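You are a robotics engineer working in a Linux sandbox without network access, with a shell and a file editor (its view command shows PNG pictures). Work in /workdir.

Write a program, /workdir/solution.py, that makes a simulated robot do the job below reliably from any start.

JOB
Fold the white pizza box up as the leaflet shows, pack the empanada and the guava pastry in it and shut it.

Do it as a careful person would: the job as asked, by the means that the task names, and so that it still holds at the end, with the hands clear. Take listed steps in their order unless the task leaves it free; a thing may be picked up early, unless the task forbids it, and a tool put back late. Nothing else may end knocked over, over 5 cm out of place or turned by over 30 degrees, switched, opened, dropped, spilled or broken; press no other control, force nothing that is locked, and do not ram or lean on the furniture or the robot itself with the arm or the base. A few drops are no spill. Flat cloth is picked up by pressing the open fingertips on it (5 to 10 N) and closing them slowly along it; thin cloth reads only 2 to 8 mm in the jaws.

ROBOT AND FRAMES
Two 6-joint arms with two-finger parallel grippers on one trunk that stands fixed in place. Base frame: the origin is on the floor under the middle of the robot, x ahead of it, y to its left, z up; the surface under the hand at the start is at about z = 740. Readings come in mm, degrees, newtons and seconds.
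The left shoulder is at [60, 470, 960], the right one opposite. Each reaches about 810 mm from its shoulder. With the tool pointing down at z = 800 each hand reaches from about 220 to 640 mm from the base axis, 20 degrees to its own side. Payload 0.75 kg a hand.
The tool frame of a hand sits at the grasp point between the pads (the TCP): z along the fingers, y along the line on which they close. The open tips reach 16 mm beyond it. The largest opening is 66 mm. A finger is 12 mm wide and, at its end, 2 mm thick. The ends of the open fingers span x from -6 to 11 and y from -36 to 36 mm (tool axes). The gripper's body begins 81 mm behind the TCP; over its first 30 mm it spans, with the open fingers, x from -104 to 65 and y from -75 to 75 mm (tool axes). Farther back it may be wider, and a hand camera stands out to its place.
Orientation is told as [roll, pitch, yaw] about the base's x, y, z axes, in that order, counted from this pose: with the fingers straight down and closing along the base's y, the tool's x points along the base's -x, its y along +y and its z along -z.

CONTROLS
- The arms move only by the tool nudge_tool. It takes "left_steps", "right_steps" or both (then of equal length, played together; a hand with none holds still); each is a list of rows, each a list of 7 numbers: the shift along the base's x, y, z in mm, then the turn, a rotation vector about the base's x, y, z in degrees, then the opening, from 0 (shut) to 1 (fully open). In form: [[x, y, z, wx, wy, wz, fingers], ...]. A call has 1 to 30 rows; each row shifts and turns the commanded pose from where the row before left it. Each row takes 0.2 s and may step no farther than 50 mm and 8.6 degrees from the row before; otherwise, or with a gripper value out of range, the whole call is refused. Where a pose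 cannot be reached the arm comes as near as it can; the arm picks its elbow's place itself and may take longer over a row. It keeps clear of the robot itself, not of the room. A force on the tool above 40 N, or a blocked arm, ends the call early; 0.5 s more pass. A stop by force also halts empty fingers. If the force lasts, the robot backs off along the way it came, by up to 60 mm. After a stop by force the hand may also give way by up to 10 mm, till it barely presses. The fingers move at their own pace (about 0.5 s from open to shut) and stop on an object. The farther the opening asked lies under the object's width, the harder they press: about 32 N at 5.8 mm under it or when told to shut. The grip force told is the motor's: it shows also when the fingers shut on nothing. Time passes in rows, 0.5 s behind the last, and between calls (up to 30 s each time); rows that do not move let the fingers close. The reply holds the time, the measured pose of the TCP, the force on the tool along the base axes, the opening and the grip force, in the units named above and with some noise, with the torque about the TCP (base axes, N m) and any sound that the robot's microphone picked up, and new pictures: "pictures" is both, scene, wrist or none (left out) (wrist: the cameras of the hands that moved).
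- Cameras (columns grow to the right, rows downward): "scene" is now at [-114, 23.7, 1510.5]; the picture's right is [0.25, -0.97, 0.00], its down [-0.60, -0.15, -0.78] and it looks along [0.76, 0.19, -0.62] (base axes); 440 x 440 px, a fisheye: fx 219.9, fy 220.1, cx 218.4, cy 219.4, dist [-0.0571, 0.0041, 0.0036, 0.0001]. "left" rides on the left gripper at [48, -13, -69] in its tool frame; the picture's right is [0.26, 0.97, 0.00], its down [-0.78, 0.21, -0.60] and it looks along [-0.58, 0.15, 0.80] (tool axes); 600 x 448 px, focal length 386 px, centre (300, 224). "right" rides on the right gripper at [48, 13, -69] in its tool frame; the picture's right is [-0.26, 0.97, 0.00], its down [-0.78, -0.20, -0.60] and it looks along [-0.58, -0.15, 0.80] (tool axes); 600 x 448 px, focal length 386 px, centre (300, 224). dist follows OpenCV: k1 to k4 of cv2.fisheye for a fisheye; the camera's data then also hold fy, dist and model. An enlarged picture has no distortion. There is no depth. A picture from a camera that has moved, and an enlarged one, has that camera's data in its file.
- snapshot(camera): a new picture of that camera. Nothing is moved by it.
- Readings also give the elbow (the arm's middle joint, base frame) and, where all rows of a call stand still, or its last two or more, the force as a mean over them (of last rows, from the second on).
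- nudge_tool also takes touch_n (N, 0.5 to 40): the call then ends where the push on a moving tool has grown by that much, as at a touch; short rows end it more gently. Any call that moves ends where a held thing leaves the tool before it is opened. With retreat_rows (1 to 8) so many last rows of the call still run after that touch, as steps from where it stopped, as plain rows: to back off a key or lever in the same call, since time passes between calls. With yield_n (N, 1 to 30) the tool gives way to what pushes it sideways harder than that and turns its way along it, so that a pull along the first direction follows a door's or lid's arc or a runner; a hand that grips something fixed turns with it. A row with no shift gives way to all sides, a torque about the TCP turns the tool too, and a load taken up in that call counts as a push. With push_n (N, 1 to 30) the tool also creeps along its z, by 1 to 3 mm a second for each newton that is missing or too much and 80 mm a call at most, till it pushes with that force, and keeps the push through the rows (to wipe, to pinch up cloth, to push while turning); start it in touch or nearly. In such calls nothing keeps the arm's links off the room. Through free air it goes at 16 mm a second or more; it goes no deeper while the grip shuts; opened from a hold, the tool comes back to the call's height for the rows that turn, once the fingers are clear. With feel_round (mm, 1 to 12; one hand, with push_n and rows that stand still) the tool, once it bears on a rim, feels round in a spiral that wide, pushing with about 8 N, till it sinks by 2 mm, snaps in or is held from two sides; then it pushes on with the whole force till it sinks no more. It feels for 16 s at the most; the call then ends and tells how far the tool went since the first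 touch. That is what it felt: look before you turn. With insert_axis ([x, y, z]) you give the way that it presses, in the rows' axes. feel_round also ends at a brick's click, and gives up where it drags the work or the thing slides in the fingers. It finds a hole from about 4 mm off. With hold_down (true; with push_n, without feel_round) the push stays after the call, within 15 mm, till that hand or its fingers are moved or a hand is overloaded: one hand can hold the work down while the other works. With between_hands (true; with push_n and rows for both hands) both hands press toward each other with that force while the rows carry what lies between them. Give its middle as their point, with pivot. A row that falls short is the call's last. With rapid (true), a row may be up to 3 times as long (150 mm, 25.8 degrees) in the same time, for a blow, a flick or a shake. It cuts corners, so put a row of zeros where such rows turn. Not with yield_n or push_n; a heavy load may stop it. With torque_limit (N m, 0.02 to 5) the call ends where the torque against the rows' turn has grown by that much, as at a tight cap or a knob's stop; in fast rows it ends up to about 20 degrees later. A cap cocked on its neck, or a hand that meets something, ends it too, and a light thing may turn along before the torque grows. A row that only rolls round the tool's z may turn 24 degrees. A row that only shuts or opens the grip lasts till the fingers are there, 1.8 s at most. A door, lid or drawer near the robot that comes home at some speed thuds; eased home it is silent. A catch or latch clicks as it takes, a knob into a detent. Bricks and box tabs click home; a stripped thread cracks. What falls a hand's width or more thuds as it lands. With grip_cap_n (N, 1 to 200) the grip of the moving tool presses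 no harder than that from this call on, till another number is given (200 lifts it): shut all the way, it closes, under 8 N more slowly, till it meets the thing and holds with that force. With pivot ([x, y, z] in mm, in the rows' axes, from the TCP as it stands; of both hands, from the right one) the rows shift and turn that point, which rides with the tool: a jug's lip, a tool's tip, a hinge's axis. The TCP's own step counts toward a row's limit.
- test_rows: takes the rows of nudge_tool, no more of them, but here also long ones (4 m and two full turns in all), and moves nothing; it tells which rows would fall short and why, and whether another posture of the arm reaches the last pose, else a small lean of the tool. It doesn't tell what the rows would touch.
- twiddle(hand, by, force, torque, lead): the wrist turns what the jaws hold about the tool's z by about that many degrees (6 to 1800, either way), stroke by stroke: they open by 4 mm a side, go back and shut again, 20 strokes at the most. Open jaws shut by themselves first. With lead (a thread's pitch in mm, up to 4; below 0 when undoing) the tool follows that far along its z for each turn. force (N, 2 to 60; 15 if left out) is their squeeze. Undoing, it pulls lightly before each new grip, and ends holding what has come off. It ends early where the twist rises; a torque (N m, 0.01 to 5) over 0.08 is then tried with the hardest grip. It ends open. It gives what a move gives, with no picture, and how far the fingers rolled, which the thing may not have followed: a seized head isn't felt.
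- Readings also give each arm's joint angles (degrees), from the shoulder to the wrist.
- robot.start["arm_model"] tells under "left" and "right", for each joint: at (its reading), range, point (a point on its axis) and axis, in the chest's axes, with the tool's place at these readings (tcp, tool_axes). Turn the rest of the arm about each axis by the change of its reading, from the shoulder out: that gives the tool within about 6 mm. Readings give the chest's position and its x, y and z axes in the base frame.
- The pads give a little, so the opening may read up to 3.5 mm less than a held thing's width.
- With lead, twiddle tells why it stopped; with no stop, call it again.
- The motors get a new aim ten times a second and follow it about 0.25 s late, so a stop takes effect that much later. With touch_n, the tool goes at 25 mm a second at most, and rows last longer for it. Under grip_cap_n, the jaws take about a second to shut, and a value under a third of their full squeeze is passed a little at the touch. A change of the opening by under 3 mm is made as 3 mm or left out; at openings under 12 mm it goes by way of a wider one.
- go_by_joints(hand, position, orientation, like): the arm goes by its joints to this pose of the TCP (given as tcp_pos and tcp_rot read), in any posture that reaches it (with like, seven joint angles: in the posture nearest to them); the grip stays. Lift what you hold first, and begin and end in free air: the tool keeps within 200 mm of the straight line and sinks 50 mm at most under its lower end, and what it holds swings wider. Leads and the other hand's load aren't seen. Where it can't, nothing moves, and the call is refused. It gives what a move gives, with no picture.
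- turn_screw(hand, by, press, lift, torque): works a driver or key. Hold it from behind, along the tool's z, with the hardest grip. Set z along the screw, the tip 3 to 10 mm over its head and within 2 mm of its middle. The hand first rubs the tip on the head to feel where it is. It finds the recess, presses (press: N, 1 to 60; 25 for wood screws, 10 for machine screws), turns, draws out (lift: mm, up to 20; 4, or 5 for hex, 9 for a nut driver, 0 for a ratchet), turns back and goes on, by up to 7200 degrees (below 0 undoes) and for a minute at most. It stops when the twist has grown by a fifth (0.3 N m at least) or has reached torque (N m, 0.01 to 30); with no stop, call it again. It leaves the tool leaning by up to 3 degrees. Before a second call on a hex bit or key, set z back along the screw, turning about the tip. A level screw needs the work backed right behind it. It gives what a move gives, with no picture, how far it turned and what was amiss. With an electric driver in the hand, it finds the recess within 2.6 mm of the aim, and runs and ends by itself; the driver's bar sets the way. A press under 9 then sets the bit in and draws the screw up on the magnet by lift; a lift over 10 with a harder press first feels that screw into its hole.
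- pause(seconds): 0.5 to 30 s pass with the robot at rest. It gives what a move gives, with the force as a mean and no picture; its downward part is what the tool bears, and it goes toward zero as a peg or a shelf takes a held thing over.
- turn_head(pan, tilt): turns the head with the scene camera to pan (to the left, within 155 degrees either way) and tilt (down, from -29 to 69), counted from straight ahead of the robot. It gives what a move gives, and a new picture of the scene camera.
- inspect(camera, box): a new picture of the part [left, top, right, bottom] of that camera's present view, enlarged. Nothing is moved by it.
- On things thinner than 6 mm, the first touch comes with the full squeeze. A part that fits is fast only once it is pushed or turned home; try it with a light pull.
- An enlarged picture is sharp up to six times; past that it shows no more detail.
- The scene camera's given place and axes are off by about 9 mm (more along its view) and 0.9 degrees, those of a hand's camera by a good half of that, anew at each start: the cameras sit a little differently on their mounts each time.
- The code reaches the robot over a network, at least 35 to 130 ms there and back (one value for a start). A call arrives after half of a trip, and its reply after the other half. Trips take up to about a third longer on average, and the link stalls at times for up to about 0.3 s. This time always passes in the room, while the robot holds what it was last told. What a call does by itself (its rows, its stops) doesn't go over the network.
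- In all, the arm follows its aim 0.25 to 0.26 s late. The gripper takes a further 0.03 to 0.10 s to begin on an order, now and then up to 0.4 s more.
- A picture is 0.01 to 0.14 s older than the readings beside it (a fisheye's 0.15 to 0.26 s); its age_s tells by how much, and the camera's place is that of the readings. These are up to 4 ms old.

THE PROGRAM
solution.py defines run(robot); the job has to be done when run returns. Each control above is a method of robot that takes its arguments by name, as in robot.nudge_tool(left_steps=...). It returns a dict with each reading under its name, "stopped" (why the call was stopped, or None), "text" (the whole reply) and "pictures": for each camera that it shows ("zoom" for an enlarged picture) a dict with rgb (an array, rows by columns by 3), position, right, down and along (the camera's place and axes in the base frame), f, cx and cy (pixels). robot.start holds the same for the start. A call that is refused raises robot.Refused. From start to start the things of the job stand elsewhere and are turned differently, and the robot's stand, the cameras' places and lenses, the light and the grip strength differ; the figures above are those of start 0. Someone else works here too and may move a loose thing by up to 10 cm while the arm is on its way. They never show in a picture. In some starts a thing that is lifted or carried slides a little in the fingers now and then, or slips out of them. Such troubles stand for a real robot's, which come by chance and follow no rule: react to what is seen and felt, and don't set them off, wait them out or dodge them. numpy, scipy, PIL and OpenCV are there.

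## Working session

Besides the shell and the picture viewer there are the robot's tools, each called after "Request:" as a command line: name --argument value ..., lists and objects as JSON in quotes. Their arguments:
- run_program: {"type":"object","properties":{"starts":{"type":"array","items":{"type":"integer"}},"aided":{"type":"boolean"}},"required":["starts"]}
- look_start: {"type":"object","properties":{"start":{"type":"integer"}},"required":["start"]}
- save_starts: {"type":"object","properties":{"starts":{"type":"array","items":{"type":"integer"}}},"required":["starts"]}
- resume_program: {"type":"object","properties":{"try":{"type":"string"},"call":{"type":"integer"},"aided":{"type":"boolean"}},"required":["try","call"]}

Start 0 reads:
t: 0.0
left_tcp_pos: [333.5, 119.3, 1040.8]
left_tcp_rot: [0.6, 0.5, -0.1]
left_wrist_force: [0.8, -0.6, 0.1]
left_ft_torque: [0.05, 0.05, -0.04]
left_grip_width: 66.0
left_finger_force: 0.1
left_joint angles: [52.0, 17.7, 0.0, 69.9, 0.0, 93.3, 51.9]
left_elbow: [150.9, 352.9, 1228.0]
right_tcp_pos: [353.3, -223.3, 1064.8]
right_tcp_rot: [-0.3, 0.6, 0.0]
right_wrist_force: [0.3, -0.3, -0.5]
right_ft_torque: [0.0, 0.02, 0.01]
right_grip_width: 66.0
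right_finger_force: 0.0
right_joint angles: [40.0, 5.0, 0.0, 82.8, 0.1, 92.8, 39.9]
right_elbow: [126.0, -415.0, 1254.1]
chest position: [0.1, -0.1, 960.1]
chest axes: [[1.0, -0.0002, 0.0], [0.0002, 1.0, 0.0], [0.0, 0.0, 1.0]]
head pan, tilt: [14.3, 38.6]
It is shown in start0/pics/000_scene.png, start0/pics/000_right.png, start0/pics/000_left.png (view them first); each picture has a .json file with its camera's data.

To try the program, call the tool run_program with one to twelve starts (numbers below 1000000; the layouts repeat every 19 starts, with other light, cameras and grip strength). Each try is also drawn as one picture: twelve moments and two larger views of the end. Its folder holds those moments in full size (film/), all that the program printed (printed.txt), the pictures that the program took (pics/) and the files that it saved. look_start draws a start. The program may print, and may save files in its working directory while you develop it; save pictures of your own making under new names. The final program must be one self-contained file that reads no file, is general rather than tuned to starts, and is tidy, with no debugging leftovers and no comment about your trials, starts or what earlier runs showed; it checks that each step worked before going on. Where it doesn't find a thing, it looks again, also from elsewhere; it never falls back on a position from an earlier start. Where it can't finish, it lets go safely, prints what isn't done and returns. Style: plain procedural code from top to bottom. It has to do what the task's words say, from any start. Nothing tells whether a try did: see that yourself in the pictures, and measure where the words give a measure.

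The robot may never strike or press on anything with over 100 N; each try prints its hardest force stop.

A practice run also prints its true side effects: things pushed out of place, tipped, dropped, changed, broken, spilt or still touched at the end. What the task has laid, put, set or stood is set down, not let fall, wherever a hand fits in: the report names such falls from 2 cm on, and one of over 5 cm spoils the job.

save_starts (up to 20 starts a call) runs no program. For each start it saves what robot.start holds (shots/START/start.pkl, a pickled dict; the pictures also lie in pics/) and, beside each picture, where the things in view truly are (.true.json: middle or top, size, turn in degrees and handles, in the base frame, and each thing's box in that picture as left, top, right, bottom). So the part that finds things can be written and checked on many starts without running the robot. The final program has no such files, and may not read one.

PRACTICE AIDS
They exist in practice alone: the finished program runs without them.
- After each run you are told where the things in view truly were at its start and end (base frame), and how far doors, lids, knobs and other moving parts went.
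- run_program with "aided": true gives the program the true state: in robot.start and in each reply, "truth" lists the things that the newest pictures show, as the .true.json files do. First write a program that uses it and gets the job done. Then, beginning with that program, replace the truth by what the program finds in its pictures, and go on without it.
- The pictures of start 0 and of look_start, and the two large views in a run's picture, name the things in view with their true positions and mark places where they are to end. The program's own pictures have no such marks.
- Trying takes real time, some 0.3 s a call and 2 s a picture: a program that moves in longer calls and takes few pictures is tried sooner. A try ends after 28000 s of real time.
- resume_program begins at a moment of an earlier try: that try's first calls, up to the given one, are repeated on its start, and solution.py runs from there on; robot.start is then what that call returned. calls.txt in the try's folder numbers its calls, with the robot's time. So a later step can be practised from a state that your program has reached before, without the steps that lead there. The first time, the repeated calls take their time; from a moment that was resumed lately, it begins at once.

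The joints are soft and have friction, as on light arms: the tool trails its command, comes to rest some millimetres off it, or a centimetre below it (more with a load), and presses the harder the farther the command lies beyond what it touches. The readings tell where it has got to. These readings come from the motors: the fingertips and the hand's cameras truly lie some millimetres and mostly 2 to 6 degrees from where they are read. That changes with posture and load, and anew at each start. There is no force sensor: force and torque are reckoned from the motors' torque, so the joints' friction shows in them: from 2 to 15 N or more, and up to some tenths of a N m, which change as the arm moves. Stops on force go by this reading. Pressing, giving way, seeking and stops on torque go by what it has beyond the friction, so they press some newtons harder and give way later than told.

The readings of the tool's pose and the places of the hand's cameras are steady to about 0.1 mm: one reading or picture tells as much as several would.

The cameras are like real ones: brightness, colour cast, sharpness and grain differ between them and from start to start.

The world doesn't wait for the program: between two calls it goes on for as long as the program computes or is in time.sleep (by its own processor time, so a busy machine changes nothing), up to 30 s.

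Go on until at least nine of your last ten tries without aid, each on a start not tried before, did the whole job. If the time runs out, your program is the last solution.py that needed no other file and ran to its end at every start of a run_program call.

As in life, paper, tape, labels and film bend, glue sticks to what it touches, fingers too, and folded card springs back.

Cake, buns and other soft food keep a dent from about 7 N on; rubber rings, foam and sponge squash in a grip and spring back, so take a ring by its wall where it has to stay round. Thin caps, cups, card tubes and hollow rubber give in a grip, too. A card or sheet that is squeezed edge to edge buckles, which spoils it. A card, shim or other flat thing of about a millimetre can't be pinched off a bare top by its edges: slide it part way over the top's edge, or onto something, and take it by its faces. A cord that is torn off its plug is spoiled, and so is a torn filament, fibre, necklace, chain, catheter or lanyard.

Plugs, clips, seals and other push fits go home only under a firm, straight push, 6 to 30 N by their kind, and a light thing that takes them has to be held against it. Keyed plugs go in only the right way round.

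```bash
cd /workdir; ls -laR . | head -50; cat start0/pics/*.json; nproc; free -g
```

```text
.:
total 16
drwxr-xr-x  4 agent agent 4096 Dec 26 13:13 .
drwxr-xr-x 22 root  root  4096 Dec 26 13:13 ..
drwxr-xr-x  2 agent agent 4096 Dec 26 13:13 pics
drwxr-xr-x  3 agent agent 4096 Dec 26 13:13 start0

./pics:
total 8
drwxr-xr-x 2 agent agent 4096 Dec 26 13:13 .
drwxr-xr-x 4 agent agent 4096 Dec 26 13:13 ..

./start0:
total 12
drwxr-xr-x 3 agent agent 4096 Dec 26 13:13 .
drwxr-xr-x 4 agent agent 4096 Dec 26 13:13 ..
drwxr-xr-x 2 agent agent 4096 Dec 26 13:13 pics

./start0/pics:
total 1136
drwxr-xr-x 2 agent agent   4096 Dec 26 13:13 .
drwxr-xr-x 3 agent agent   4096 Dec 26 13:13 ..
-rw-r--r-- 1 agent agent    194 Jan  1  1970 000_left.json
-rw-r--r-- 1 agent agent 405758 Jan  1  1970 000_left.png
-rw-r--r-- 1 agent agent    198 Jan  1  1970 000_right.json
-rw-r--r-- 1 agent agent 404699 Jan  1  1970 000_right.png
-rw-r--r-- 1 agent agent    268 Jan  1  1970 000_scene.json
-rw-r--r-- 1 agent agent 326241 Jan  1  1970 000_scene.png
{"position": [286.6, 106.6, 1110.4], "right": [-0.255, 0.9668, 0.0125], "down": [0.7813, 0.1985, 0.5917], "along": [0.5697, 0.1607, -0.806], "f": 385.9, "cx": 300.0, "cy": 224.0, "age_s": 0.041}{"position": [306.8, -209.2, 1134.0], "right": [0.255, 0.9669, -0.0083], "down": [0.7823, -0.2012, 0.5896], "along": [0.5683, -0.1568, -0.8077], "f": 385.9, "cx": 300.0, "cy": 224.0, "age_s": 0.052}{"position": [-114.0, 23.7, 1510.5], "right": [0.247, -0.969, 0.0], "down": [-0.6039, -0.154, -0.782], "along": [0.7578, 0.1932, -0.6233], "f": 219.9, "cx": 218.4, "cy": 219.4, "fy": 220.1, "dist": [-0.0571, 0.0041, 0.0036, 0.0001], "model": "fisheye", "age_s": 0.207}2
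               total        used        free      shared  buff/cache   available
Mem:               3           0           3           0           0           3
Swap:              0           0           0
```

View /workdir/start0/pics/000_scene.png

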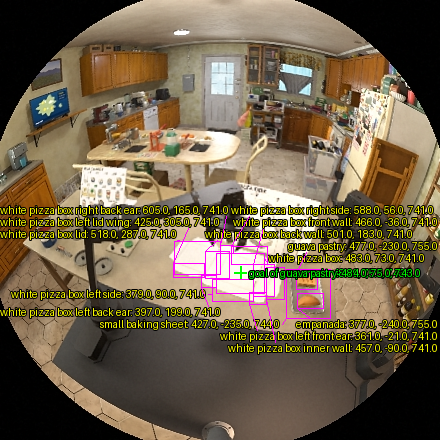

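View /workdir/start0/pics/000_right.png

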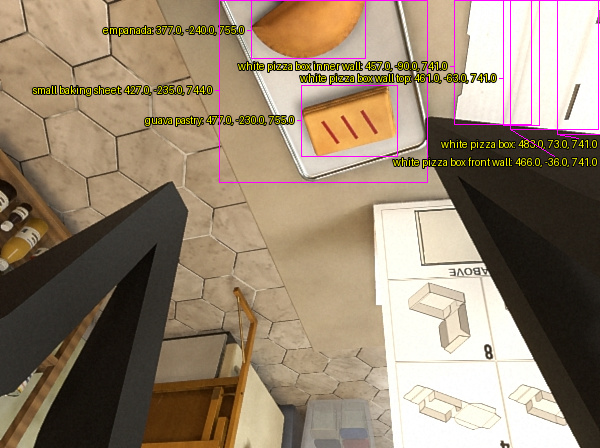

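View /workdir/start0/pics/000_left.png

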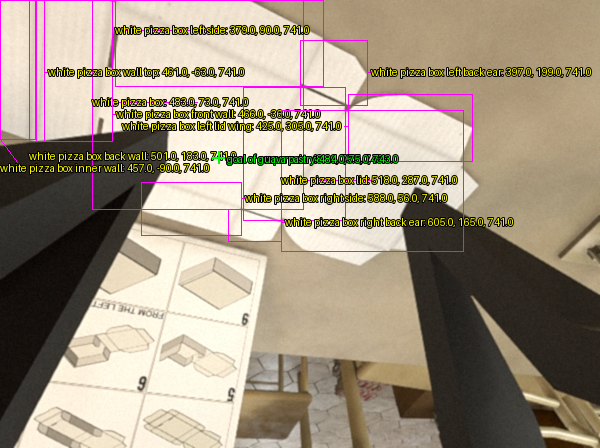

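Request:
save_starts --starts '[0,1,2,3,4,5,6,7,8,9,10,11,12,13,14,15,16,17,18]'

```text
shots/0: start.pkl, pics/000_scene.true.json, pics/000_right.true.json, pics/000_left.true.json
shots/1: start.pkl, pics/000_scene.true.json, pics/000_right.true.json, pics/000_left.true.json
shots/2: start.pkl, pics/000_scene.true.json, pics/000_right.true.json, pics/000_left.true.json
shots/3: start.pkl, pics/000_scene.true.json, pics/000_right.true.json, pics/000_left.true.json
shots/4: start.pkl, pics/000_scene.true.json, pics/000_right.true.json, pics/000_left.true.json
shots/5: start.pkl, pics/000_scene.true.json, pics/000_right.true.json, pics/000_left.true.json
shots/6: start.pkl, pics/000_scene.true.json, pics/000_right.true.json, pics/000_left.true.json
shots/7: start.pkl, pics/000_scene.true.json, pics/000_right.true.json, pics/000_left.true.json
shots/8: start.pkl, pics/000_scene.true.json, pics/000_right.true.json, pics/000_left.true.json
shots/9: start.pkl, pics/000_scene.true.json, pics/000_right.true.json, pics/000_left.true.json
shots/10: start.pkl, pics/000_scene.true.json, pics/000_right.true.json, pics/000_left.true.json
shots/11: start.pkl, pics/000_scene.true.json, pics/000_right.true.json, pics/000_left.true.json
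shots/12: start.pkl, pics/000_scene.true.json, pics/000_right.true.json, pics/000_left.true.json
shots/13: start.pkl, pics/000_scene.true.json, pics/000_right.true.json, pics/000_left.true.json
shots/14: start.pkl, pics/000_scene.true.json, pics/000_right.true.json, pics/000_left.true.json
shots/15: start.pkl, pics/000_scene.true.json, pics/000_right.true.json, pics/000_left.true.json
shots/16: start.pkl, pics/000_scene.true.json, pics/000_right.true.json, pics/000_left.true.json
shots/17: start.pkl, pics/000_scene.true.json, pics/000_right.true.json, pics/000_left.true.json
shots/18: start.pkl, pics/000_scene.true.json, pics/000_right.true.json, pics/000_left.true.json
```

```bash
cd /workdir; ls -R shots/0; cat shots/0/pics/000_scene.true.json; python3 -c "
import pickle
d=pickle.load(open('shots/0/start.pkl','rb'))
for k,v in d.items():
    if k=='pictures':
        for c,p in v.items(): print(c,{a:(b if a!='rgb' else b.shape) for a,b in p.items()})
    else: print(k,':',v)
"; python3 --version; pip list 2>/dev/null
```

```text
shots/0:
pics
start.pkl

shots/0/pics:
000_left.json
000_left.png
000_left.true.json
000_right.json
000_right.png
000_right.true.json
000_scene.json
000_scene.png
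000_scene.true.json
{"time_s": 0.0, "things": [{"name": "white pizza box", "centre": [483.0, 73.0, 741.0], "size": [163.0, 173.0, 3.0], "yaw": -9.0, "tilt": 0, "foot_top_z": [740.0, 743.0], "box": [216, 253, 264, 293]}, {"name": "empanada", "centre": [377.0, -240.0, 755.0], "size": [110.0, 56.0, 22.0], "yaw": -78.0, "tilt": 0, "foot_top_z": [744.0, 766.0], "box": [297, 293, 323, 308]}, {"name": "white pizza box inside", "top": [484.0, 75.0, 743.0], "size": [136.0, 136.0], "yaw": -9.0}, {"name": "guava pastry", "centre": [477.0, -230.0, 755.0], "size": [90.0, 52.0, 23.0], "yaw": -88.0, "tilt": 0, "foot_top_z": [744.0, 767.0], "box": [296, 273, 317, 289]}, {"name": "white pizza box left side", "centre": [379.0, 90.0, 741.0], "moves": "turns", "axis": [0.16, 0.99, 0.0], "pivot": [403.0, 86.0, 741.0], "now": 0.0, "shut_open": [90.0, 0.0], "box": [212, 279, 253, 301]}, {"name": "white pizza box left back ear", "centre": [397.0, 199.0, 741.0], "handles": [[410.0, 218.0, 741.0]], "moves": "turns", "axis": [0.99, -0.16, 0.0], "pivot": [392.0, 173.0, 741.0], "now": 0.0, "shut_open": [90.0, 0.0], "box": [201, 275, 216, 287]}, {"name": "small baking sheet", "centre": [427.0, -235.0, 744.0], "size": [150.0, 220.0, 8.0], "yaw": -84.0, "tilt": 0, "foot_top_z": [740.0, 748.0], "box": [286, 269, 330, 318]}, {"name": "white pizza box left front ear", "centre": [361.0, -21.0, 741.0], "handles": [[367.0, -45.0, 741.0]], "moves": "turns", "axis": [-0.99, 0.16, 0.0], "pivot": [365.0, 8.0, 741.0], "now": -0.0, "shut_open": [90.0, 0.0], "box": [249, 292, 266, 304]}, {"name": "white pizza box back wall", "centre": [501.0, 183.0, 741.0], "moves": "turns", "axis": [0.99, -0.16, 0.0], "pivot": [497.0, 159.0, 741.0], "now": -0.0, "shut_open": [90.0, 0.0], "box": [205, 251, 229, 278]}, {"name": "white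 pizza box front wall", "centre": [466.0, -36.0, 741.0], "moves": "turns", "axis": [-0.99, 0.16, 0.0], "pivot": [469.0, -12.0, 741.0], "now": -0.0, "shut_open": [90.0, 0.0], "box": [253, 264, 274, 296]}, {"name": "white pizza box left lid wing", "centre": [425.0, 305.0, 741.0], "handles": [[413.0, 318.0, 741.0]], "moves": "turns", "axis": [0.16, 0.99, 0.0], "pivot": [442.0, 299.0, 741.0], "now": 0.0, "shut_open": [90.0, 0.0], "box": [173, 263, 204, 277]}, {"name": "white pizza box inner wall", "centre": [457.0, -90.0, 741.0], "handles": [[454.0, -105.0, 741.0]], "moves": "turns", "axis": [-0.99, 0.16, 0.0], "pivot": [461.0, -66.0, 741.0], "now": 0.0, "shut_open": [90.0, 0.0], "box": [266, 267, 284, 299]}, {"name": "white pizza box wall top", "centre": [461.0, -63.0, 741.0], "moves": "turns", "axis": [-0.99, 0.16, 0.0], "pivot": [462.0, -60.0, 741.0], "now": -0.0, "shut_open": [90.0, 0.0]}, {"name": "white pizza box lid", "centre": [518.0, 287.0, 741.0], "moves": "turns", "axis": [0.99, -0.16, 0.0], "pivot": [505.0, 206.0, 741.0], "now": 0.0, "shut_open": [90.0, 0.0], "box": [174, 241, 220, 274]}, {"name": "white pizza box right side", "centre": [588.0, 56.0, 741.0], "moves": "turns", "axis": [-0.16, -0.99, 0.0], "pivot": [564.0, 60.0, 741.0], "now": 0.0, "shut_open": [90.0, 0.0], "box": [231, 246, 267, 264]}, {"name": "white pizza box right back ear", "centre": [605.0, 165.0, 741.0], "handles": [[605.0, 186.0, 741.0]], "moves": "turns", "axis": [0.99, -0.16, 0.0], "pivot": [602.0, 138.0, 741.0], "now": 0.0, "shut_open": [90.0, 0.0], "box": [220, 245, 233, 253]}]}stopped : None
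text : t: 0.0
left_tcp_pos: [333.5, 119.3, 1040.8]
left_tcp_rot: [0.6, 0.5, -0.1]
left_wrist_force: [0.8, -0.6, 0.1]
left_ft_torque: [0.05, 0.05, -0.04]
left_grip_width: 66.0
left_finger_force: 0.1
left_joint angles: [52.0, 17.7, 0.0, 69.9, 0.0, 93.3, 51.9]
left_elbow: [150.9, 352.9, 1228.0]
right_tcp_pos: [353.3, -223.3, 1064.8]
right_tcp_rot: [-0.3, 0.6, 0.0]
right_wrist_force: [0.3, -0.3, -0.5]
right_ft_torque: [0.0, 0.02, 0.01]
right_grip_width: 66.0
right_finger_force: 0.0
right_joint angles: [40.0, 5.0, 0.0, 82.8, 0.1, 92.8, 39.9]
right_elbow: [126.0, -415.0, 1254.1]
chest position: [0.1, -0.1, 960.1]
chest axes: [[1.0, -0.0002, 0.0], [0.0002, 1.0, 0.0], [0.0, 0.0, 1.0]]
head pan, tilt: [14.3, 38.6]
t : 0.0
left_tcp_pos : [333.5, 119.3, 1040.8]
left_tcp_rot : [0.6, 0.5, -0.1]
left_wrist_force : [0.8, -0.6, 0.1]
left_ft_torque : [0.05, 0.05, -0.04]
left_grip_width : 66.0
left_finger_force : 0.1
left_joint angles : [52.0, 17.7, 0.0, 69.9, 0.0, 93.3, 51.9]
left_elbow : [150.9, 352.9, 1228.0]
right_tcp_pos : [353.3, -223.3, 1064.8]
right_tcp_rot : [-0.3, 0.6, 0.0]
right_wrist_force : [0.3, -0.3, -0.5]
right_ft_torque : [0.0, 0.02, 0.01]
right_grip_width : 66.0
right_finger_force : 0.0
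right_joint angles : [40.0, 5.0, 0.0, 82.8, 0.1, 92.8, 39.9]
right_elbow : [126.0, -415.0, 1254.1]
chest position : [0.1, -0.1, 960.1]
chest axes : [[1.0, -0.0002, 0.0], [0.0002, 1.0, 0.0], [0.0, 0.0, 1.0]]
head pan, tilt : [14.3, 38.6]
scene {'position': array([-114. ,   23.7, 1510.5]), 'right': array([ 0.247, -0.969,  0.   ]), 'down': array([-0.6039, -0.154 , -0.782 ]), 'along': array([ 0.7578,  0.1932, -0.6233]), 'f': 219.9, 'cx': 218.4, 'cy': 219.4, 'fy': 220.1, 'dist': array([-0.0571,  0.0041,  0.0036,  0.0001]), 'model': 'fisheye', 'age_s': 0.207, 'rgb': (440, 440, 3)}
right {'position': array([ 306.8, -209.2, 1134. ]), 'right': array([ 0.255 ,  0.9669, -0.0083]), 'down': array([ 0.7823, -0.2012,  0.5896]), 'along': array([ 0.5683, -0.1568, -0.8077]), 'f': 385.9, 'cx': 300.0, 'cy': 224.0, 'age_s': 0.052, 'rgb': (448, 600, 3)}
left {'position': array([ 286.6,  106.6, 1110.4]), 'right': array([-0.255 ,  0.9668,  0.0125]), 'down': array([0.7813, 0.1985, 0.5917]), 'along': array([ 0.5697,  0.1607, -0.806 ]), 'f': 385.9, 'cx': 300.0, 'cy': 224.0, 'age_s': 0.041, 'rgb': (448, 600, 3)}
arm_model : {'left': {'at': [52.03, 17.67, 0.0, 69.87, 0.02, 93.26, 51.91], 'range': [[-175.0, 175.0], [-104.0, 70.0], [0.0, 0.0], [2.0, 178.0], [-175.0, 175.0], [-105.0, 126.0], [-175.0, 175.0]], 'point': [[60.0, 470.0, -48.0], [60.0, 470.0, 0.0], [60.0, 470.0, 0.0], [150.9, 353.5, 267.8], [273.9, 195.9, 276.3], [335.3, 117.2, 280.6], [334.4, 118.3, 175.9]], 'axis': [[0.0, 0.0, -1.0], [0.7884, 0.6152, 0.0], [0.0, 0.0, 0.0], [0.7884, 0.6152, 0.0], [-0.6146, 0.7876, -0.0429], [0.7884, 0.6152, -0.0004], [0.0089, -0.0109, 0.9999]], 'slides': [False, False, False, False, False, False, False], 'tcp': [333.6, 119.3, 80.9], 'tool_axes': [[-1.0, 0.0013, 0.0082], [0.0014, 0.9999, 0.0109], [-0.0081,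 0.0109, -0.9999]]}, 'right': {'at': [40.01, 5.05, 0.0, 82.81, 0.14, 92.81, 39.94], 'range': [[-175.0, 175.0], [-104.0, 70.0], [0.0, 0.0], [2.0, 178.0], [-175.0, 175.0], [-105.0, 126.0], [-175.0, 175.0]], 'point': [[60.0, -470.0, -48.1], [60.0, -470.0, 0.0], [60.0, -470.0, 0.0], [125.7, -414.9, 293.6], [278.7, -286.4, 301.1], [355.3, -222.1, 304.8], [354.2, -222.7, 200.0]], 'axis': [[0.0, 0.0, 1.0], [-0.6429, 0.7659, 0.0], [0.0, 0.0, 0.0], [-0.6429, 0.7659, 0.0], [0.7654, 0.6425, 0.0373], [-0.643, 0.7659, 0.0025], [-0.0105, -0.0056, -0.9999]], 'slides': [False, False, False, False, False, False, False], 'tcp': [353.2, -223.3, 105.0], 'tool_axes': [[-1.0, -0.0006, 0.0098], [-0.0006, 1.0, -0.0056], [-0.0097, -0.0056, -0.9999]]}}
Python 3.13.15
```

```bash
cd /workdir; cat > tools_dump.py <<'E'
import json,pickle,sys
import numpy as np
for s in range(19):
    d=pickle.load(open(f'shots/{s}/start.pkl','rb'))
    T={}
    for c in ['scene','left','right']:
        for t in json.load(open(f'shots/{s}/pics/000_{c}.true.json'))['things']:
            T[t['name']]=t
    print('---',s,'L',d['left_tcp_pos'],'R',d['right_tcp_pos'],'head',d['head pan, tilt'],'chest',d['chest position'], d['chest axes'][0])
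    for n,t in T.items():
        if 'moves' in t and 'lid' not in n: continue
        if 'wing' in n: continue
        print('   ',n,t.get('centre',t.get('top')),t.get('size'),t.get('yaw'),t.get('axis',''))
E
python3 tools_dump.py; python3 -c "
import json
for c in ['left','right']:
  for t in json.load(open(f'/workdir/shots/0/pics/000_{c}.true.json'))['things']: print(t)
"; python3 -c "import cv2,scipy,numpy,PIL;print(cv2.__version__,scipy.__version__,numpy.__version__,PIL.__version__)"; python3 -c "import matplotlib"; python3 -c "import mujoco"; which gcc g++
```

```text
--- 0 L [333.5, 119.3, 1040.8] R [353.3, -223.3, 1064.8] head [14.3, 38.6] chest [0.1, -0.1, 960.1] [1.0, -0.0002, 0.0]
    white pizza box [483.0, 73.0, 741.0] [163.0, 173.0, 3.0] -9.0 
    empanada [377.0, -240.0, 755.0] [110.0, 56.0, 22.0] -78.0 
    white pizza box inside [484.0, 75.0, 743.0] [136.0, 136.0] -9.0 
    guava pastry [477.0, -230.0, 755.0] [90.0, 52.0, 23.0] -88.0 
    small baking sheet [427.0, -235.0, 744.0] [150.0, 220.0, 8.0] -84.0 
    white pizza box lid [518.0, 287.0, 741.0] None None [0.99, -0.16, 0.0]
--- 1 L [353.9, 224.1, 1061.0] R [337.8, -105.9, 1047.0] head [-15.3, 68.8] chest [-0.1, 0.1, 960.1] [1.0, -0.0002, 0.0]
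    white pizza box [360.0, 139.0, 742.0] [163.0, 173.0, 3.0] 0.0 
    empanada [306.0, -127.0, 755.0] [110.0, 56.0, 22.0] -86.0 
    white pizza box inside [360.0, 140.0, 743.0] [136.0, 136.0] 0.0 
    guava pastry [406.0, -131.0, 755.0] [90.0, 52.0, 23.0] -96.0 
    small baking sheet [356.0, -129.0, 744.0] [150.0, 220.0, 8.0] -92.0 
    white pizza box lid [359.0, 355.0, 741.0] None None [1.0, 0.0, 0.0]
--- 2 L [364.6, 205.8, 1021.5] R [317.3, -156.0, 1039.8] head [10.0, 52.8] chest [0.0, 0.0, 960.1] [1.0, -0.0002, 0.0]
    white pizza box [339.0, 140.0, 741.0] [163.0, 173.0, 3.0] -11.0 
    empanada [414.0, -205.0, 755.0] [110.0, 56.0, 22.0] -71.0 
    white pizza box inside [339.0, 142.0, 743.0] [136.0, 136.0] -11.0 
    guava pastry [511.0, -183.0, 755.0] [90.0, 52.0, 23.0] -81.0 
    white pizza box lid [380.0, 352.0, 741.0] None None [0.98, -0.19, 0.0]
    small baking sheet [463.0, -194.0, 744.0] [150.0, 220.0, 8.0] -77.0 
--- 3 L [328.4, 133.1, 1019.4] R [362.9, -208.6, 1050.8] head [26.2, 60.0] chest [-0.1, 0.0, 959.9] [1.0, -0.0002, 0.0]
    white pizza box [281.0, 93.0, 741.0] [163.0, 173.0, 3.0] -1.0 
    empanada [441.0, -219.0, 755.0] [110.0, 56.0, 22.0] 102.0 
    white pizza box inside [281.0, 94.0, 743.0] [136.0, 136.0] -1.0 
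    guava pastry [342.0, -230.0, 755.0] [90.0, 52.0, 23.0] 92.0 
    small baking sheet [392.0, -224.0, 744.0] [150.0, 220.0, 8.0] 96.0 
    white pizza box lid [284.0, 309.0, 741.0] None None [1.0, -0.02, 0.0]
    pizza box leaflet [627.0, 37.0, 873.0] [420.0, 193.0, 265.0] -91.0 
    white pizza box lid flap [286.0, 410.0, 741.0] None None [1.0, -0.02, 0.0]
--- 4 L [354.3, 3.0, 988.4] R [381.9, -421.6, 1075.4] head [16.0, 56.0] chest [-0.1, 0.0, 959.9] [1.0, -0.0002, 0.0]
    white pizza box [292.0, 44.0, 741.0] [163.0, 173.0, 3.0] 35.0 
    empanada [334.0, -317.0, 755.0] [110.0, 56.0, 22.0] -65.0 
    white pizza box inside [291.0, 45.0, 743.0] [136.0, 136.0] 35.0 
    guava pastry [428.0, -285.0, 755.0] [90.0, 52.0, 23.0] -75.0 
    pizza box leaflet [629.0, 5.0, 873.0] [420.0, 193.0, 265.0] -92.0 
    small baking sheet [381.0, -301.0, 744.0] [150.0, 220.0, 8.0] -71.0 
    white pizza box lid [168.0, 221.0, 741.0] None None [0.82, 0.57, 0.0]
--- 5 L [335.5, 112.7, 1051.1] R [388.8, -152.7, 947.4] head [-13.6, 68.5] chest [0.1, 0.1, 960.1] [1.0, -0.0002, 0.0]
    white pizza box [305.0, 177.0, 741.0] [163.0, 173.0, 3.0] 43.0 
    empanada [463.0, -180.0, 755.0] [110.0, 56.0, 22.0] 101.0 
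    white pizza box inside [304.0, 178.0, 743.0] [136.0, 136.0] 43.0 
    guava pastry [364.0, -189.0, 755.0] [90.0, 52.0, 23.0] 91.0 
    small baking sheet [413.0, -185.0, 744.0] [150.0, 220.0, 8.0] 95.0 
    pizza box leaflet [686.0, 86.0, 873.0] [420.0, 193.0, 265.0] -83.0 
    white pizza box lid [157.0, 335.0, 741.0] None None [0.73, 0.68, 0.0]
--- 6 L [342.7, 90.6, 1041.6] R [357.3, -216.3, 1005.3] head [24.0, 43.8] chest [0.0, 0.1, 960.0] [1.0, -0.0002, 0.0]
    white pizza box [354.0, 127.0, 741.0] [163.0, 173.0, 3.0] 26.0 
    empanada [369.0, -212.0, 755.0] [110.0, 56.0, 22.0] -63.0 
    white pizza box inside [354.0, 128.0, 743.0] [136.0, 136.0] 26.0 
    guava pastry [462.0, -176.0, 755.0] [90.0, 52.0, 23.0] -73.0 
    small baking sheet [415.0, -194.0, 744.0] [150.0, 220.0, 8.0] -69.0 
    white pizza box lid [259.0, 321.0, 741.0] None None [0.9, 0.44, 0.0]
--- 7 L [451.4, 271.2, 989.4] R [366.6, -666.9, 1051.5] head [2.2, 68.8] chest [0.0, 0.0, 960.0] [1.0, -0.0002, 0.0]
    white pizza box [339.0, 181.0, 741.0] [163.0, 173.0, 3.0] -19.0 
    empanada [492.0, -68.0, 755.0] [110.0, 56.0, 22.0] 139.0 
    white pizza box inside [339.0, 183.0, 743.0] [136.0, 136.0] -19.0 
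    guava pastry [418.0, -136.0, 755.0] [90.0, 52.0, 23.0] 129.0 
    white pizza box lid [409.0, 386.0, 741.0] None None [0.95, -0.33, 0.0]
    pizza box leaflet [710.0, 271.0, 873.0] [420.0, 193.0, 265.0] -90.0 
    white pizza box lid flap [442.0, 481.0, 741.0] None None [0.95, -0.33, 0.0]
--- 8 L [354.2, 6.2, 991.6] R [406.1, -283.3, 1061.5] head [17.9, 37.0] chest [0.1, -0.1, 960.0] [1.0, -0.0002, 0.0]
    white pizza box [331.0, 32.0, 741.0] [163.0, 173.0, 3.0] -17.0 
    empanada [445.0, -243.0, 755.0] [110.0, 56.0, 22.0] 108.0 
    white pizza box inside [332.0, 33.0, 743.0] [136.0, 136.0] -17.0 
    guava pastry [348.0, -264.0, 755.0] [90.0, 52.0, 23.0] 98.0 
    small baking sheet [396.0, -253.0, 744.0] [150.0, 220.0, 8.0] 102.0 
    white pizza box lid [394.0, 239.0, 741.0] None None [0.96, -0.29, 0.0]
--- 9 L [327.5, 135.2, 1056.2] R [325.2, -140.0, 993.0] head [-5.3, 55.8] chest [0.0, 0.1, 960.1] [1.0, -0.0002, 0.0]
    white pizza box [366.0, 150.0, 741.0] [163.0, 173.0, 3.0] -13.0 
    empanada [306.0, -184.0, 755.0] [110.0, 56.0, 22.0] -84.0 
    white pizza box inside [367.0, 152.0, 743.0] [136.0, 136.0] -13.0 
    guava pastry [406.0, -183.0, 755.0] [90.0, 52.0, 23.0] -94.0 
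    small baking sheet [356.0, -184.0, 744.0] [150.0, 220.0, 8.0] -90.0 
    white pizza box lid [414.0, 361.0, 741.0] None None [0.98, -0.22, 0.0]
--- 10 L [287.0, 42.8, 1060.7] R [350.3, -369.7, 1051.8] head [2.7, 60.9] chest [0.2, 0.1, 959.9] [1.0, -0.0002, 0.0]
    white pizza box [367.0, 1.0, 741.0] [163.0, 173.0, 3.0] 6.0 
    empanada [392.0, -307.0, 755.0] [110.0, 56.0, 22.0] 102.0 
    white pizza box inside [367.0, 3.0, 743.0] [136.0, 136.0] 6.0 
    guava pastry [292.0, -318.0, 755.0] [90.0, 52.0, 23.0] 92.0 
    small baking sheet [342.0, -313.0, 744.0] [150.0, 220.0, 8.0] 96.0 
    white pizza box lid [343.0, 216.0, 741.0] None None [0.99, 0.11, 0.0]
--- 11 L [334.5, 116.5, 1025.8] R [330.9, -125.5, 1034.4] head [32.9, 68.8] chest [0.1, 0.1, 959.9] [1.0, -0.0002, 0.0]
    white pizza box [260.0, 144.0, 741.0] [163.0, 173.0, 3.0] -3.0 
    empanada [298.0, -145.0, 755.0] [110.0, 56.0, 22.0] -84.0 
    white pizza box inside [260.0, 145.0, 743.0] [136.0, 136.0] -3.0 
    guava pastry [398.0, -146.0, 755.0] [90.0, 52.0, 23.0] -94.0 
    small baking sheet [348.0, -146.0, 744.0] [150.0, 220.0, 8.0] -90.0 
    pizza box leaflet [613.0, 124.0, 873.0] [420.0, 193.0, 265.0] -87.0 
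    white pizza box lid [270.0, 360.0, 741.0] None None [1.0, -0.04, 0.0]
--- 12 L [289.3, -4.3, 945.5] R [340.0, -329.2, 975.9] head [9.8, 43.7] chest [0.1, 0.2, 960.1] [1.0, -0.0002, 0.0]
    white pizza box [401.0, 3.0, 741.0] [163.0, 173.0, 3.0] -3.0 
    empanada [391.0, -322.0, 755.0] [110.0, 56.0, 22.0] -77.0 
    white pizza box inside [401.0, 4.0, 743.0] [136.0, 136.0] -3.0 
    guava pastry [490.0, -311.0, 755.0] [90.0, 52.0, 23.0] -87.0 
    small baking sheet [441.0, -317.0, 744.0] [150.0, 220.0, 8.0] -83.0 
--- 13 L [315.2, 162.4, 1033.0] R [334.4, -115.0, 1036.7] head [21.0, 68.8] chest [0.0, 0.1, 960.0] [1.0, -0.0002, 0.0]
    white pizza box [297.0, 134.0, 741.0] [163.0, 173.0, 3.0] 18.0 
    empanada [475.0, -210.0, 755.0] [110.0, 56.0, 22.0] -72.0 
    white pizza box inside [297.0, 136.0, 743.0] [136.0, 136.0] 18.0 
    guava pastry [573.0, -189.0, 755.0] [90.0, 52.0, 23.0] -82.0 
    white pizza box lid [231.0, 340.0, 741.0] None None [0.95, 0.31, 0.0]
    small baking sheet [524.0, -199.0, 744.0] [150.0, 220.0, 8.0] -78.0 
    pizza box leaflet [660.0, 212.0, 873.0] [420.0, 193.0, 265.0] -84.0 
--- 14 L [403.6, 214.8, 1009.7] R [325.3, -140.7, 1052.5] head [-9.0, 59.3] chest [-0.0, -0.0, 960.0] [1.0, -0.0002, 0.0]
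    white pizza box [499.0, 170.0, 741.0] [163.0, 173.0, 3.0] -13.0 
    empanada [415.0, -122.0, 755.0] [110.0, 56.0, 22.0] -108.0 
    white pizza box inside [500.0, 172.0, 743.0] [136.0, 136.0] -13.0 
    guava pastry [506.0, -162.0, 755.0] [90.0, 52.0, 23.0] -118.0 
    small baking sheet [460.0, -142.0, 744.0] [150.0, 220.0, 8.0] -114.0 
    white pizza box lid [549.0, 380.0, 741.0] None None [0.97, -0.23, 0.0]
--- 15 L [281.7, 68.5, 1059.6] R [339.1, -245.1, 1068.3] head [21.6, 66.9] chest [-0.2, -0.0, 960.1] [1.0, -0.0002, 0.0]
    white pizza box [330.0, 35.0, 741.0] [163.0, 173.0, 3.0] 24.0 
    empanada [485.0, -207.0, 755.0] [110.0, 56.0, 22.0] -171.0 
    white pizza box inside [330.0, 37.0, 743.0] [136.0, 136.0] 24.0 
    guava pastry [491.0, -307.0, 755.0] [90.0, 52.0, 23.0] 179.0 
    small baking sheet [488.0, -257.0, 744.0] [150.0, 220.0, 8.0] -177.0 
    white pizza box lid [244.0, 234.0, 741.0] None None [0.92, 0.4, 0.0]
--- 16 L [352.7, 225.7, 1018.0] R [329.3, -130.2, 999.0] head [19.4, 59.6] chest [-0.1, -0.0, 960.0] [1.0, -0.0002, 0.0]
    white pizza box [435.0, 168.0, 741.0] [163.0, 173.0, 3.0] -38.0 
    empanada [387.0, -218.0, 755.0] [110.0, 56.0, 22.0] 7.0 
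    white pizza box inside [436.0, 170.0, 743.0] [136.0, 136.0] -38.0 
    guava pastry [385.0, -118.0, 755.0] [90.0, 52.0, 23.0] -3.0 
    small baking sheet [386.0, -168.0, 744.0] [150.0, 220.0, 8.0] 1.0 
--- 17 L [323.0, 144.6, 1018.4] R [376.8, -248.6, 1038.6] head [-11.5, 58.0] chest [0.1, -0.2, 960.0] [1.0, -0.0002, 0.0]
    white pizza box [393.0, 127.0, 741.0] [163.0, 173.0, 3.0] -15.0 
    empanada [453.0, -205.0, 755.0] [110.0, 56.0, 22.0] 84.0 
    white pizza box inside [393.0, 129.0, 743.0] [136.0, 136.0] -15.0 
    guava pastry [356.0, -184.0, 755.0] [90.0, 52.0, 23.0] 74.0 
    small baking sheet [404.0, -195.0, 744.0] [150.0, 220.0, 8.0] 78.0 
--- 18 L [384.8, 163.7, 971.6] R [321.5, -148.1, 1030.6] head [-19.0, 45.6] chest [0.0, 0.0, 960.2] [1.0, -0.0002, 0.0]
    white pizza box [351.0, 103.0, 741.0] [163.0, 173.0, 3.0] -34.0 
    empanada [499.0, -194.0, 755.0] [110.0, 56.0, 22.0] -105.0 
    white pizza box inside [352.0, 105.0, 743.0] [136.0, 136.0] -34.0 
    guava pastry [592.0, -230.0, 755.0] [90.0, 52.0, 23.0] -115.0 
    white pizza box lid [471.0, 283.0, 741.0] None None [0.83, -0.55, 0.0]
{'name': 'white pizza box', 'centre': [483.0, 73.0, 741.0], 'size': [163.0, 173.0, 3.0], 'yaw': -9.0, 'tilt': 0, 'foot_top_z': [740.0, 743.0], 'box': [92, 0, 303, 209]}
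{'name': 'empanada', 'centre': [377.0, -240.0, 755.0], 'size': [110.0, 56.0, 22.0], 'yaw': -78.0, 'tilt': 0, 'foot_top_z': [744.0, 766.0]}
{'name': 'white pizza box inside', 'top': [484.0, 75.0, 743.0], 'size': [136.0, 136.0], 'yaw': -9.0}
{'name': 'guava pastry', 'centre': [477.0, -230.0, 755.0], 'size': [90.0, 52.0, 23.0], 'yaw': -88.0, 'tilt': 0, 'foot_top_z': [744.0, 767.0]}
{'name': 'white pizza box left side', 'centre': [379.0, 90.0, 741.0], 'moves': 'turns', 'axis': [0.16, 0.99, 0.0], 'pivot': [403.0, 86.0, 741.0], 'now': 0.0, 'shut_open': [90.0, 0.0], 'box': [115, 0, 323, 86]}
{'name': 'white pizza box left back ear', 'centre': [397.0, 199.0, 741.0], 'handles': [[410.0, 218.0, 741.0]], 'moves': 'turns', 'axis': [0.99, -0.16, 0.0], 'pivot': [392.0, 173.0, 741.0], 'now': 0.0, 'shut_open': [90.0, 0.0], 'box': [300, 40, 367, 105]}
{'name': 'small baking sheet', 'centre': [427.0, -235.0, 744.0], 'size': [150.0, 220.0, 8.0], 'yaw': -84.0, 'tilt': 0, 'foot_top_z': [740.0, 748.0]}
{'name': 'white pizza box left front ear', 'centre': [361.0, -21.0, 741.0], 'handles': [[367.0, -45.0, 741.0]], 'moves': 'turns', 'axis': [-0.99, 0.16, 0.0], 'pivot': [365.0, 8.0, 741.0], 'now': -0.0, 'shut_open': [90.0, 0.0]}
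{'name': 'white pizza box back wall', 'centre': [501.0, 183.0, 741.0], 'moves': 'turns', 'axis': [0.99, -0.16, 0.0], 'pivot': [497.0, 159.0, 741.0], 'now': -0.0, 'shut_open': [90.0, 0.0], 'box': [243, 87, 345, 220]}
{'name': 'white pizza box front wall', 'centre': [466.0, -36.0, 741.0], 'moves': 'turns', 'axis': [-0.99, 0.16, 0.0], 'pivot': [469.0, -12.0, 741.0], 'now': -0.0, 'shut_open': [90.0, 0.0], 'box': [36, 0, 112, 141]}
{'name': 'white pizza box left lid wing', 'centre': [425.0, 305.0, 741.0], 'handles': [[413.0, 318.0, 741.0]], 'moves': 'turns', 'axis': [0.16, 0.99, 0.0], 'pivot': [442.0, 299.0, 741.0], 'now': 0.0, 'shut_open': [90.0, 0.0], 'box': [348, 94, 472, 161]}
{'name': 'white pizza box inner wall', 'centre': [457.0, -90.0, 741.0], 'handles': [[454.0, -105.0, 741.0]], 'moves': 'turns', 'axis': [-0.99, 0.16, 0.0], 'pivot': [461.0, -66.0, 741.0], 'now': 0.0, 'shut_open': [90.0, 0.0], 'box': [0, 0, 35, 139]}
{'name': 'white pizza box wall top', 'centre': [461.0, -63.0, 741.0], 'moves': 'turns', 'axis': [-0.99, 0.16, 0.0], 'pivot': [462.0, -60.0, 741.0], 'now': -0.0, 'shut_open': [90.0, 0.0], 'box': [29, 0, 44, 141]}
{'name': 'white pizza box lid', 'centre': [518.0, 287.0, 741.0], 'moves': 'turns', 'axis': [0.99, -0.16, 0.0], 'pivot': [505.0, 206.0, 741.0], 'now': 0.0, 'shut_open': [90.0, 0.0], 'box': [281, 110, 463, 251]}
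{'name': 'white pizza box right side', 'centre': [588.0, 56.0, 741.0], 'moves': 'turns', 'axis': [-0.16, -0.99, 0.0], 'pivot': [564.0, 60.0, 741.0], 'now': 0.0, 'shut_open': [90.0, 0.0], 'box': [141, 182, 241, 235]}
{'name': 'white pizza box right back ear', 'centre': [605.0, 165.0, 741.0], 'handles': [[605.0, 186.0, 741.0]], 'moves': 'turns', 'axis': [0.99, -0.16, 0.0], 'pivot': [602.0, 138.0, 741.0], 'now': 0.0, 'shut_open': [90.0, 0.0], 'box': [228, 209, 281, 241]}
{'name': 'white pizza box', 'centre': [483.0, 73.0, 741.0], 'size': [163.0, 173.0, 3.0], 'yaw': -9.0, 'tilt': 0, 'foot_top_z': [740.0, 743.0], 'box': [557, 0, 600, 134]}
{'name': 'empanada', 'centre': [377.0, -240.0, 755.0], 'size': [110.0, 56.0, 22.0], 'yaw': -78.0, 'tilt': 0, 'foot_top_z': [744.0, 766.0], 'box': [251, 0, 365, 58]}
{'name': 'white pizza box inside', 'top': [484.0, 75.0, 743.0], 'size': [136.0, 136.0], 'yaw': -9.0}
{'name': 'guava pastry', 'centre': [477.0, -230.0, 755.0], 'size': [90.0, 52.0, 23.0], 'yaw': -88.0, 'tilt': 0, 'foot_top_z': [744.0, 767.0], 'box': [301, 85, 397, 156]}
{'name': 'white pizza box left side', 'centre': [379.0, 90.0, 741.0], 'moves': 'turns', 'axis': [0.16, 0.99, 0.0], 'pivot': [403.0, 86.0, 741.0], 'now': 0.0, 'shut_open': [90.0, 0.0]}
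{'name': 'white pizza box left back ear', 'centre': [397.0, 199.0, 741.0], 'handles': [[410.0, 218.0, 741.0]], 'moves': 'turns', 'axis': [0.99, -0.16, 0.0], 'pivot': [392.0, 173.0, 741.0], 'now': 0.0, 'shut_open': [90.0, 0.0]}
{'name': 'small baking sheet', 'centre': [427.0, -235.0, 744.0], 'size': [150.0, 220.0, 8.0], 'yaw': -84.0, 'tilt': 0, 'foot_top_z': [740.0, 748.0], 'box': [219, 0, 427, 182]}
{'name': 'white pizza box left front ear', 'centre': [361.0, -21.0, 741.0], 'handles': [[367.0, -45.0, 741.0]], 'moves': 'turns', 'axis': [-0.99, 0.16, 0.0], 'pivot': [365.0, 8.0, 741.0], 'now': -0.0, 'shut_open': [90.0, 0.0]}
{'name': 'white pizza box back wall', 'centre': [501.0, 183.0, 741.0], 'moves': 'turns', 'axis': [0.99, -0.16, 0.0], 'pivot': [497.0, 159.0, 741.0], 'now': -0.0, 'shut_open': [90.0, 0.0]}
{'name': 'white pizza box front wall', 'centre': [466.0, -36.0, 741.0], 'moves': 'turns', 'axis': [-0.99, 0.16, 0.0], 'pivot': [469.0, -12.0, 741.0], 'now': -0.0, 'shut_open': [90.0, 0.0], 'box': [510, 0, 598, 129]}
{'name': 'white pizza box left lid wing', 'centre': [425.0, 305.0, 741.0], 'handles': [[413.0, 318.0, 741.0]], 'moves': 'turns', 'axis': [0.16, 0.99, 0.0], 'pivot': [442.0, 299.0, 741.0], 'now': 0.0, 'shut_open': [90.0, 0.0]}
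{'name': 'white pizza box inner wall', 'centre': [457.0, -90.0, 741.0], 'handles': [[454.0, -105.0, 741.0]], 'moves': 'turns', 'axis': [-0.99, 0.16, 0.0], 'pivot': [461.0, -66.0, 741.0], 'now': 0.0, 'shut_open': [90.0, 0.0], 'box': [454, 0, 531, 124]}
{'name': 'white pizza box wall top', 'centre': [461.0, -63.0, 741.0], 'moves': 'turns', 'axis': [-0.99, 0.16, 0.0], 'pivot': [462.0, -60.0, 741.0], 'now': -0.0, 'shut_open': [90.0, 0.0], 'box': [503, 0, 539, 125]}
{'name': 'white pizza box lid', 'centre': [518.0, 287.0, 741.0], 'moves': 'turns', 'axis': [0.99, -0.16, 0.0], 'pivot': [505.0, 206.0, 741.0], 'now': 0.0, 'shut_open': [90.0, 0.0]}
{'name': 'white pizza box right side', 'centre': [588.0, 56.0, 741.0], 'moves': 'turns', 'axis': [-0.16, -0.99, 0.0], 'pivot': [564.0, 60.0, 741.0], 'now': 0.0, 'shut_open': [90.0, 0.0]}
{'name': 'white pizza box right back ear', 'centre': [605.0, 165.0, 741.0], 'handles': [[605.0, 186.0, 741.0]], 'moves': 'turns', 'axis': [0.99, -0.16, 0.0], 'pivot': [602.0, 138.0, 741.0], 'now': 0.0, 'shut_open': [90.0, 0.0]}
4.12.0 1.16.1 2.3.5 12.3.0Traceback (most recent call last):
  File "<string>", line 1, in <module>
    import matplotlib
ModuleNotFoundError: No module named 'matplotlib'
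which: no gcc in (/usr/local/sbin:/usr/local/bin:/usr/sbin:/usr/bin:/sbin:/bin)
which: no g++ in (/usr/local/sbin:/usr/local/bin:/usr/sbin:/usr/bin:/sbin:/bin)
```

```bash
cd /workdir; python3 -c "
from PIL import Image
ims=[Image.open(f'shots/{s}/pics/000_scene.png').crop((110,130,370,390)).resize((390,390),Image.LANCZOS) for s in range(19)]
W=Image.new('RGB',(390*5,390*4))
for i,im in enumerate(ims): W.paste(im,((i%5)*390,(i//5)*390))
W.save('pics/all_scene.png')
"
```

```text
(no output)
```

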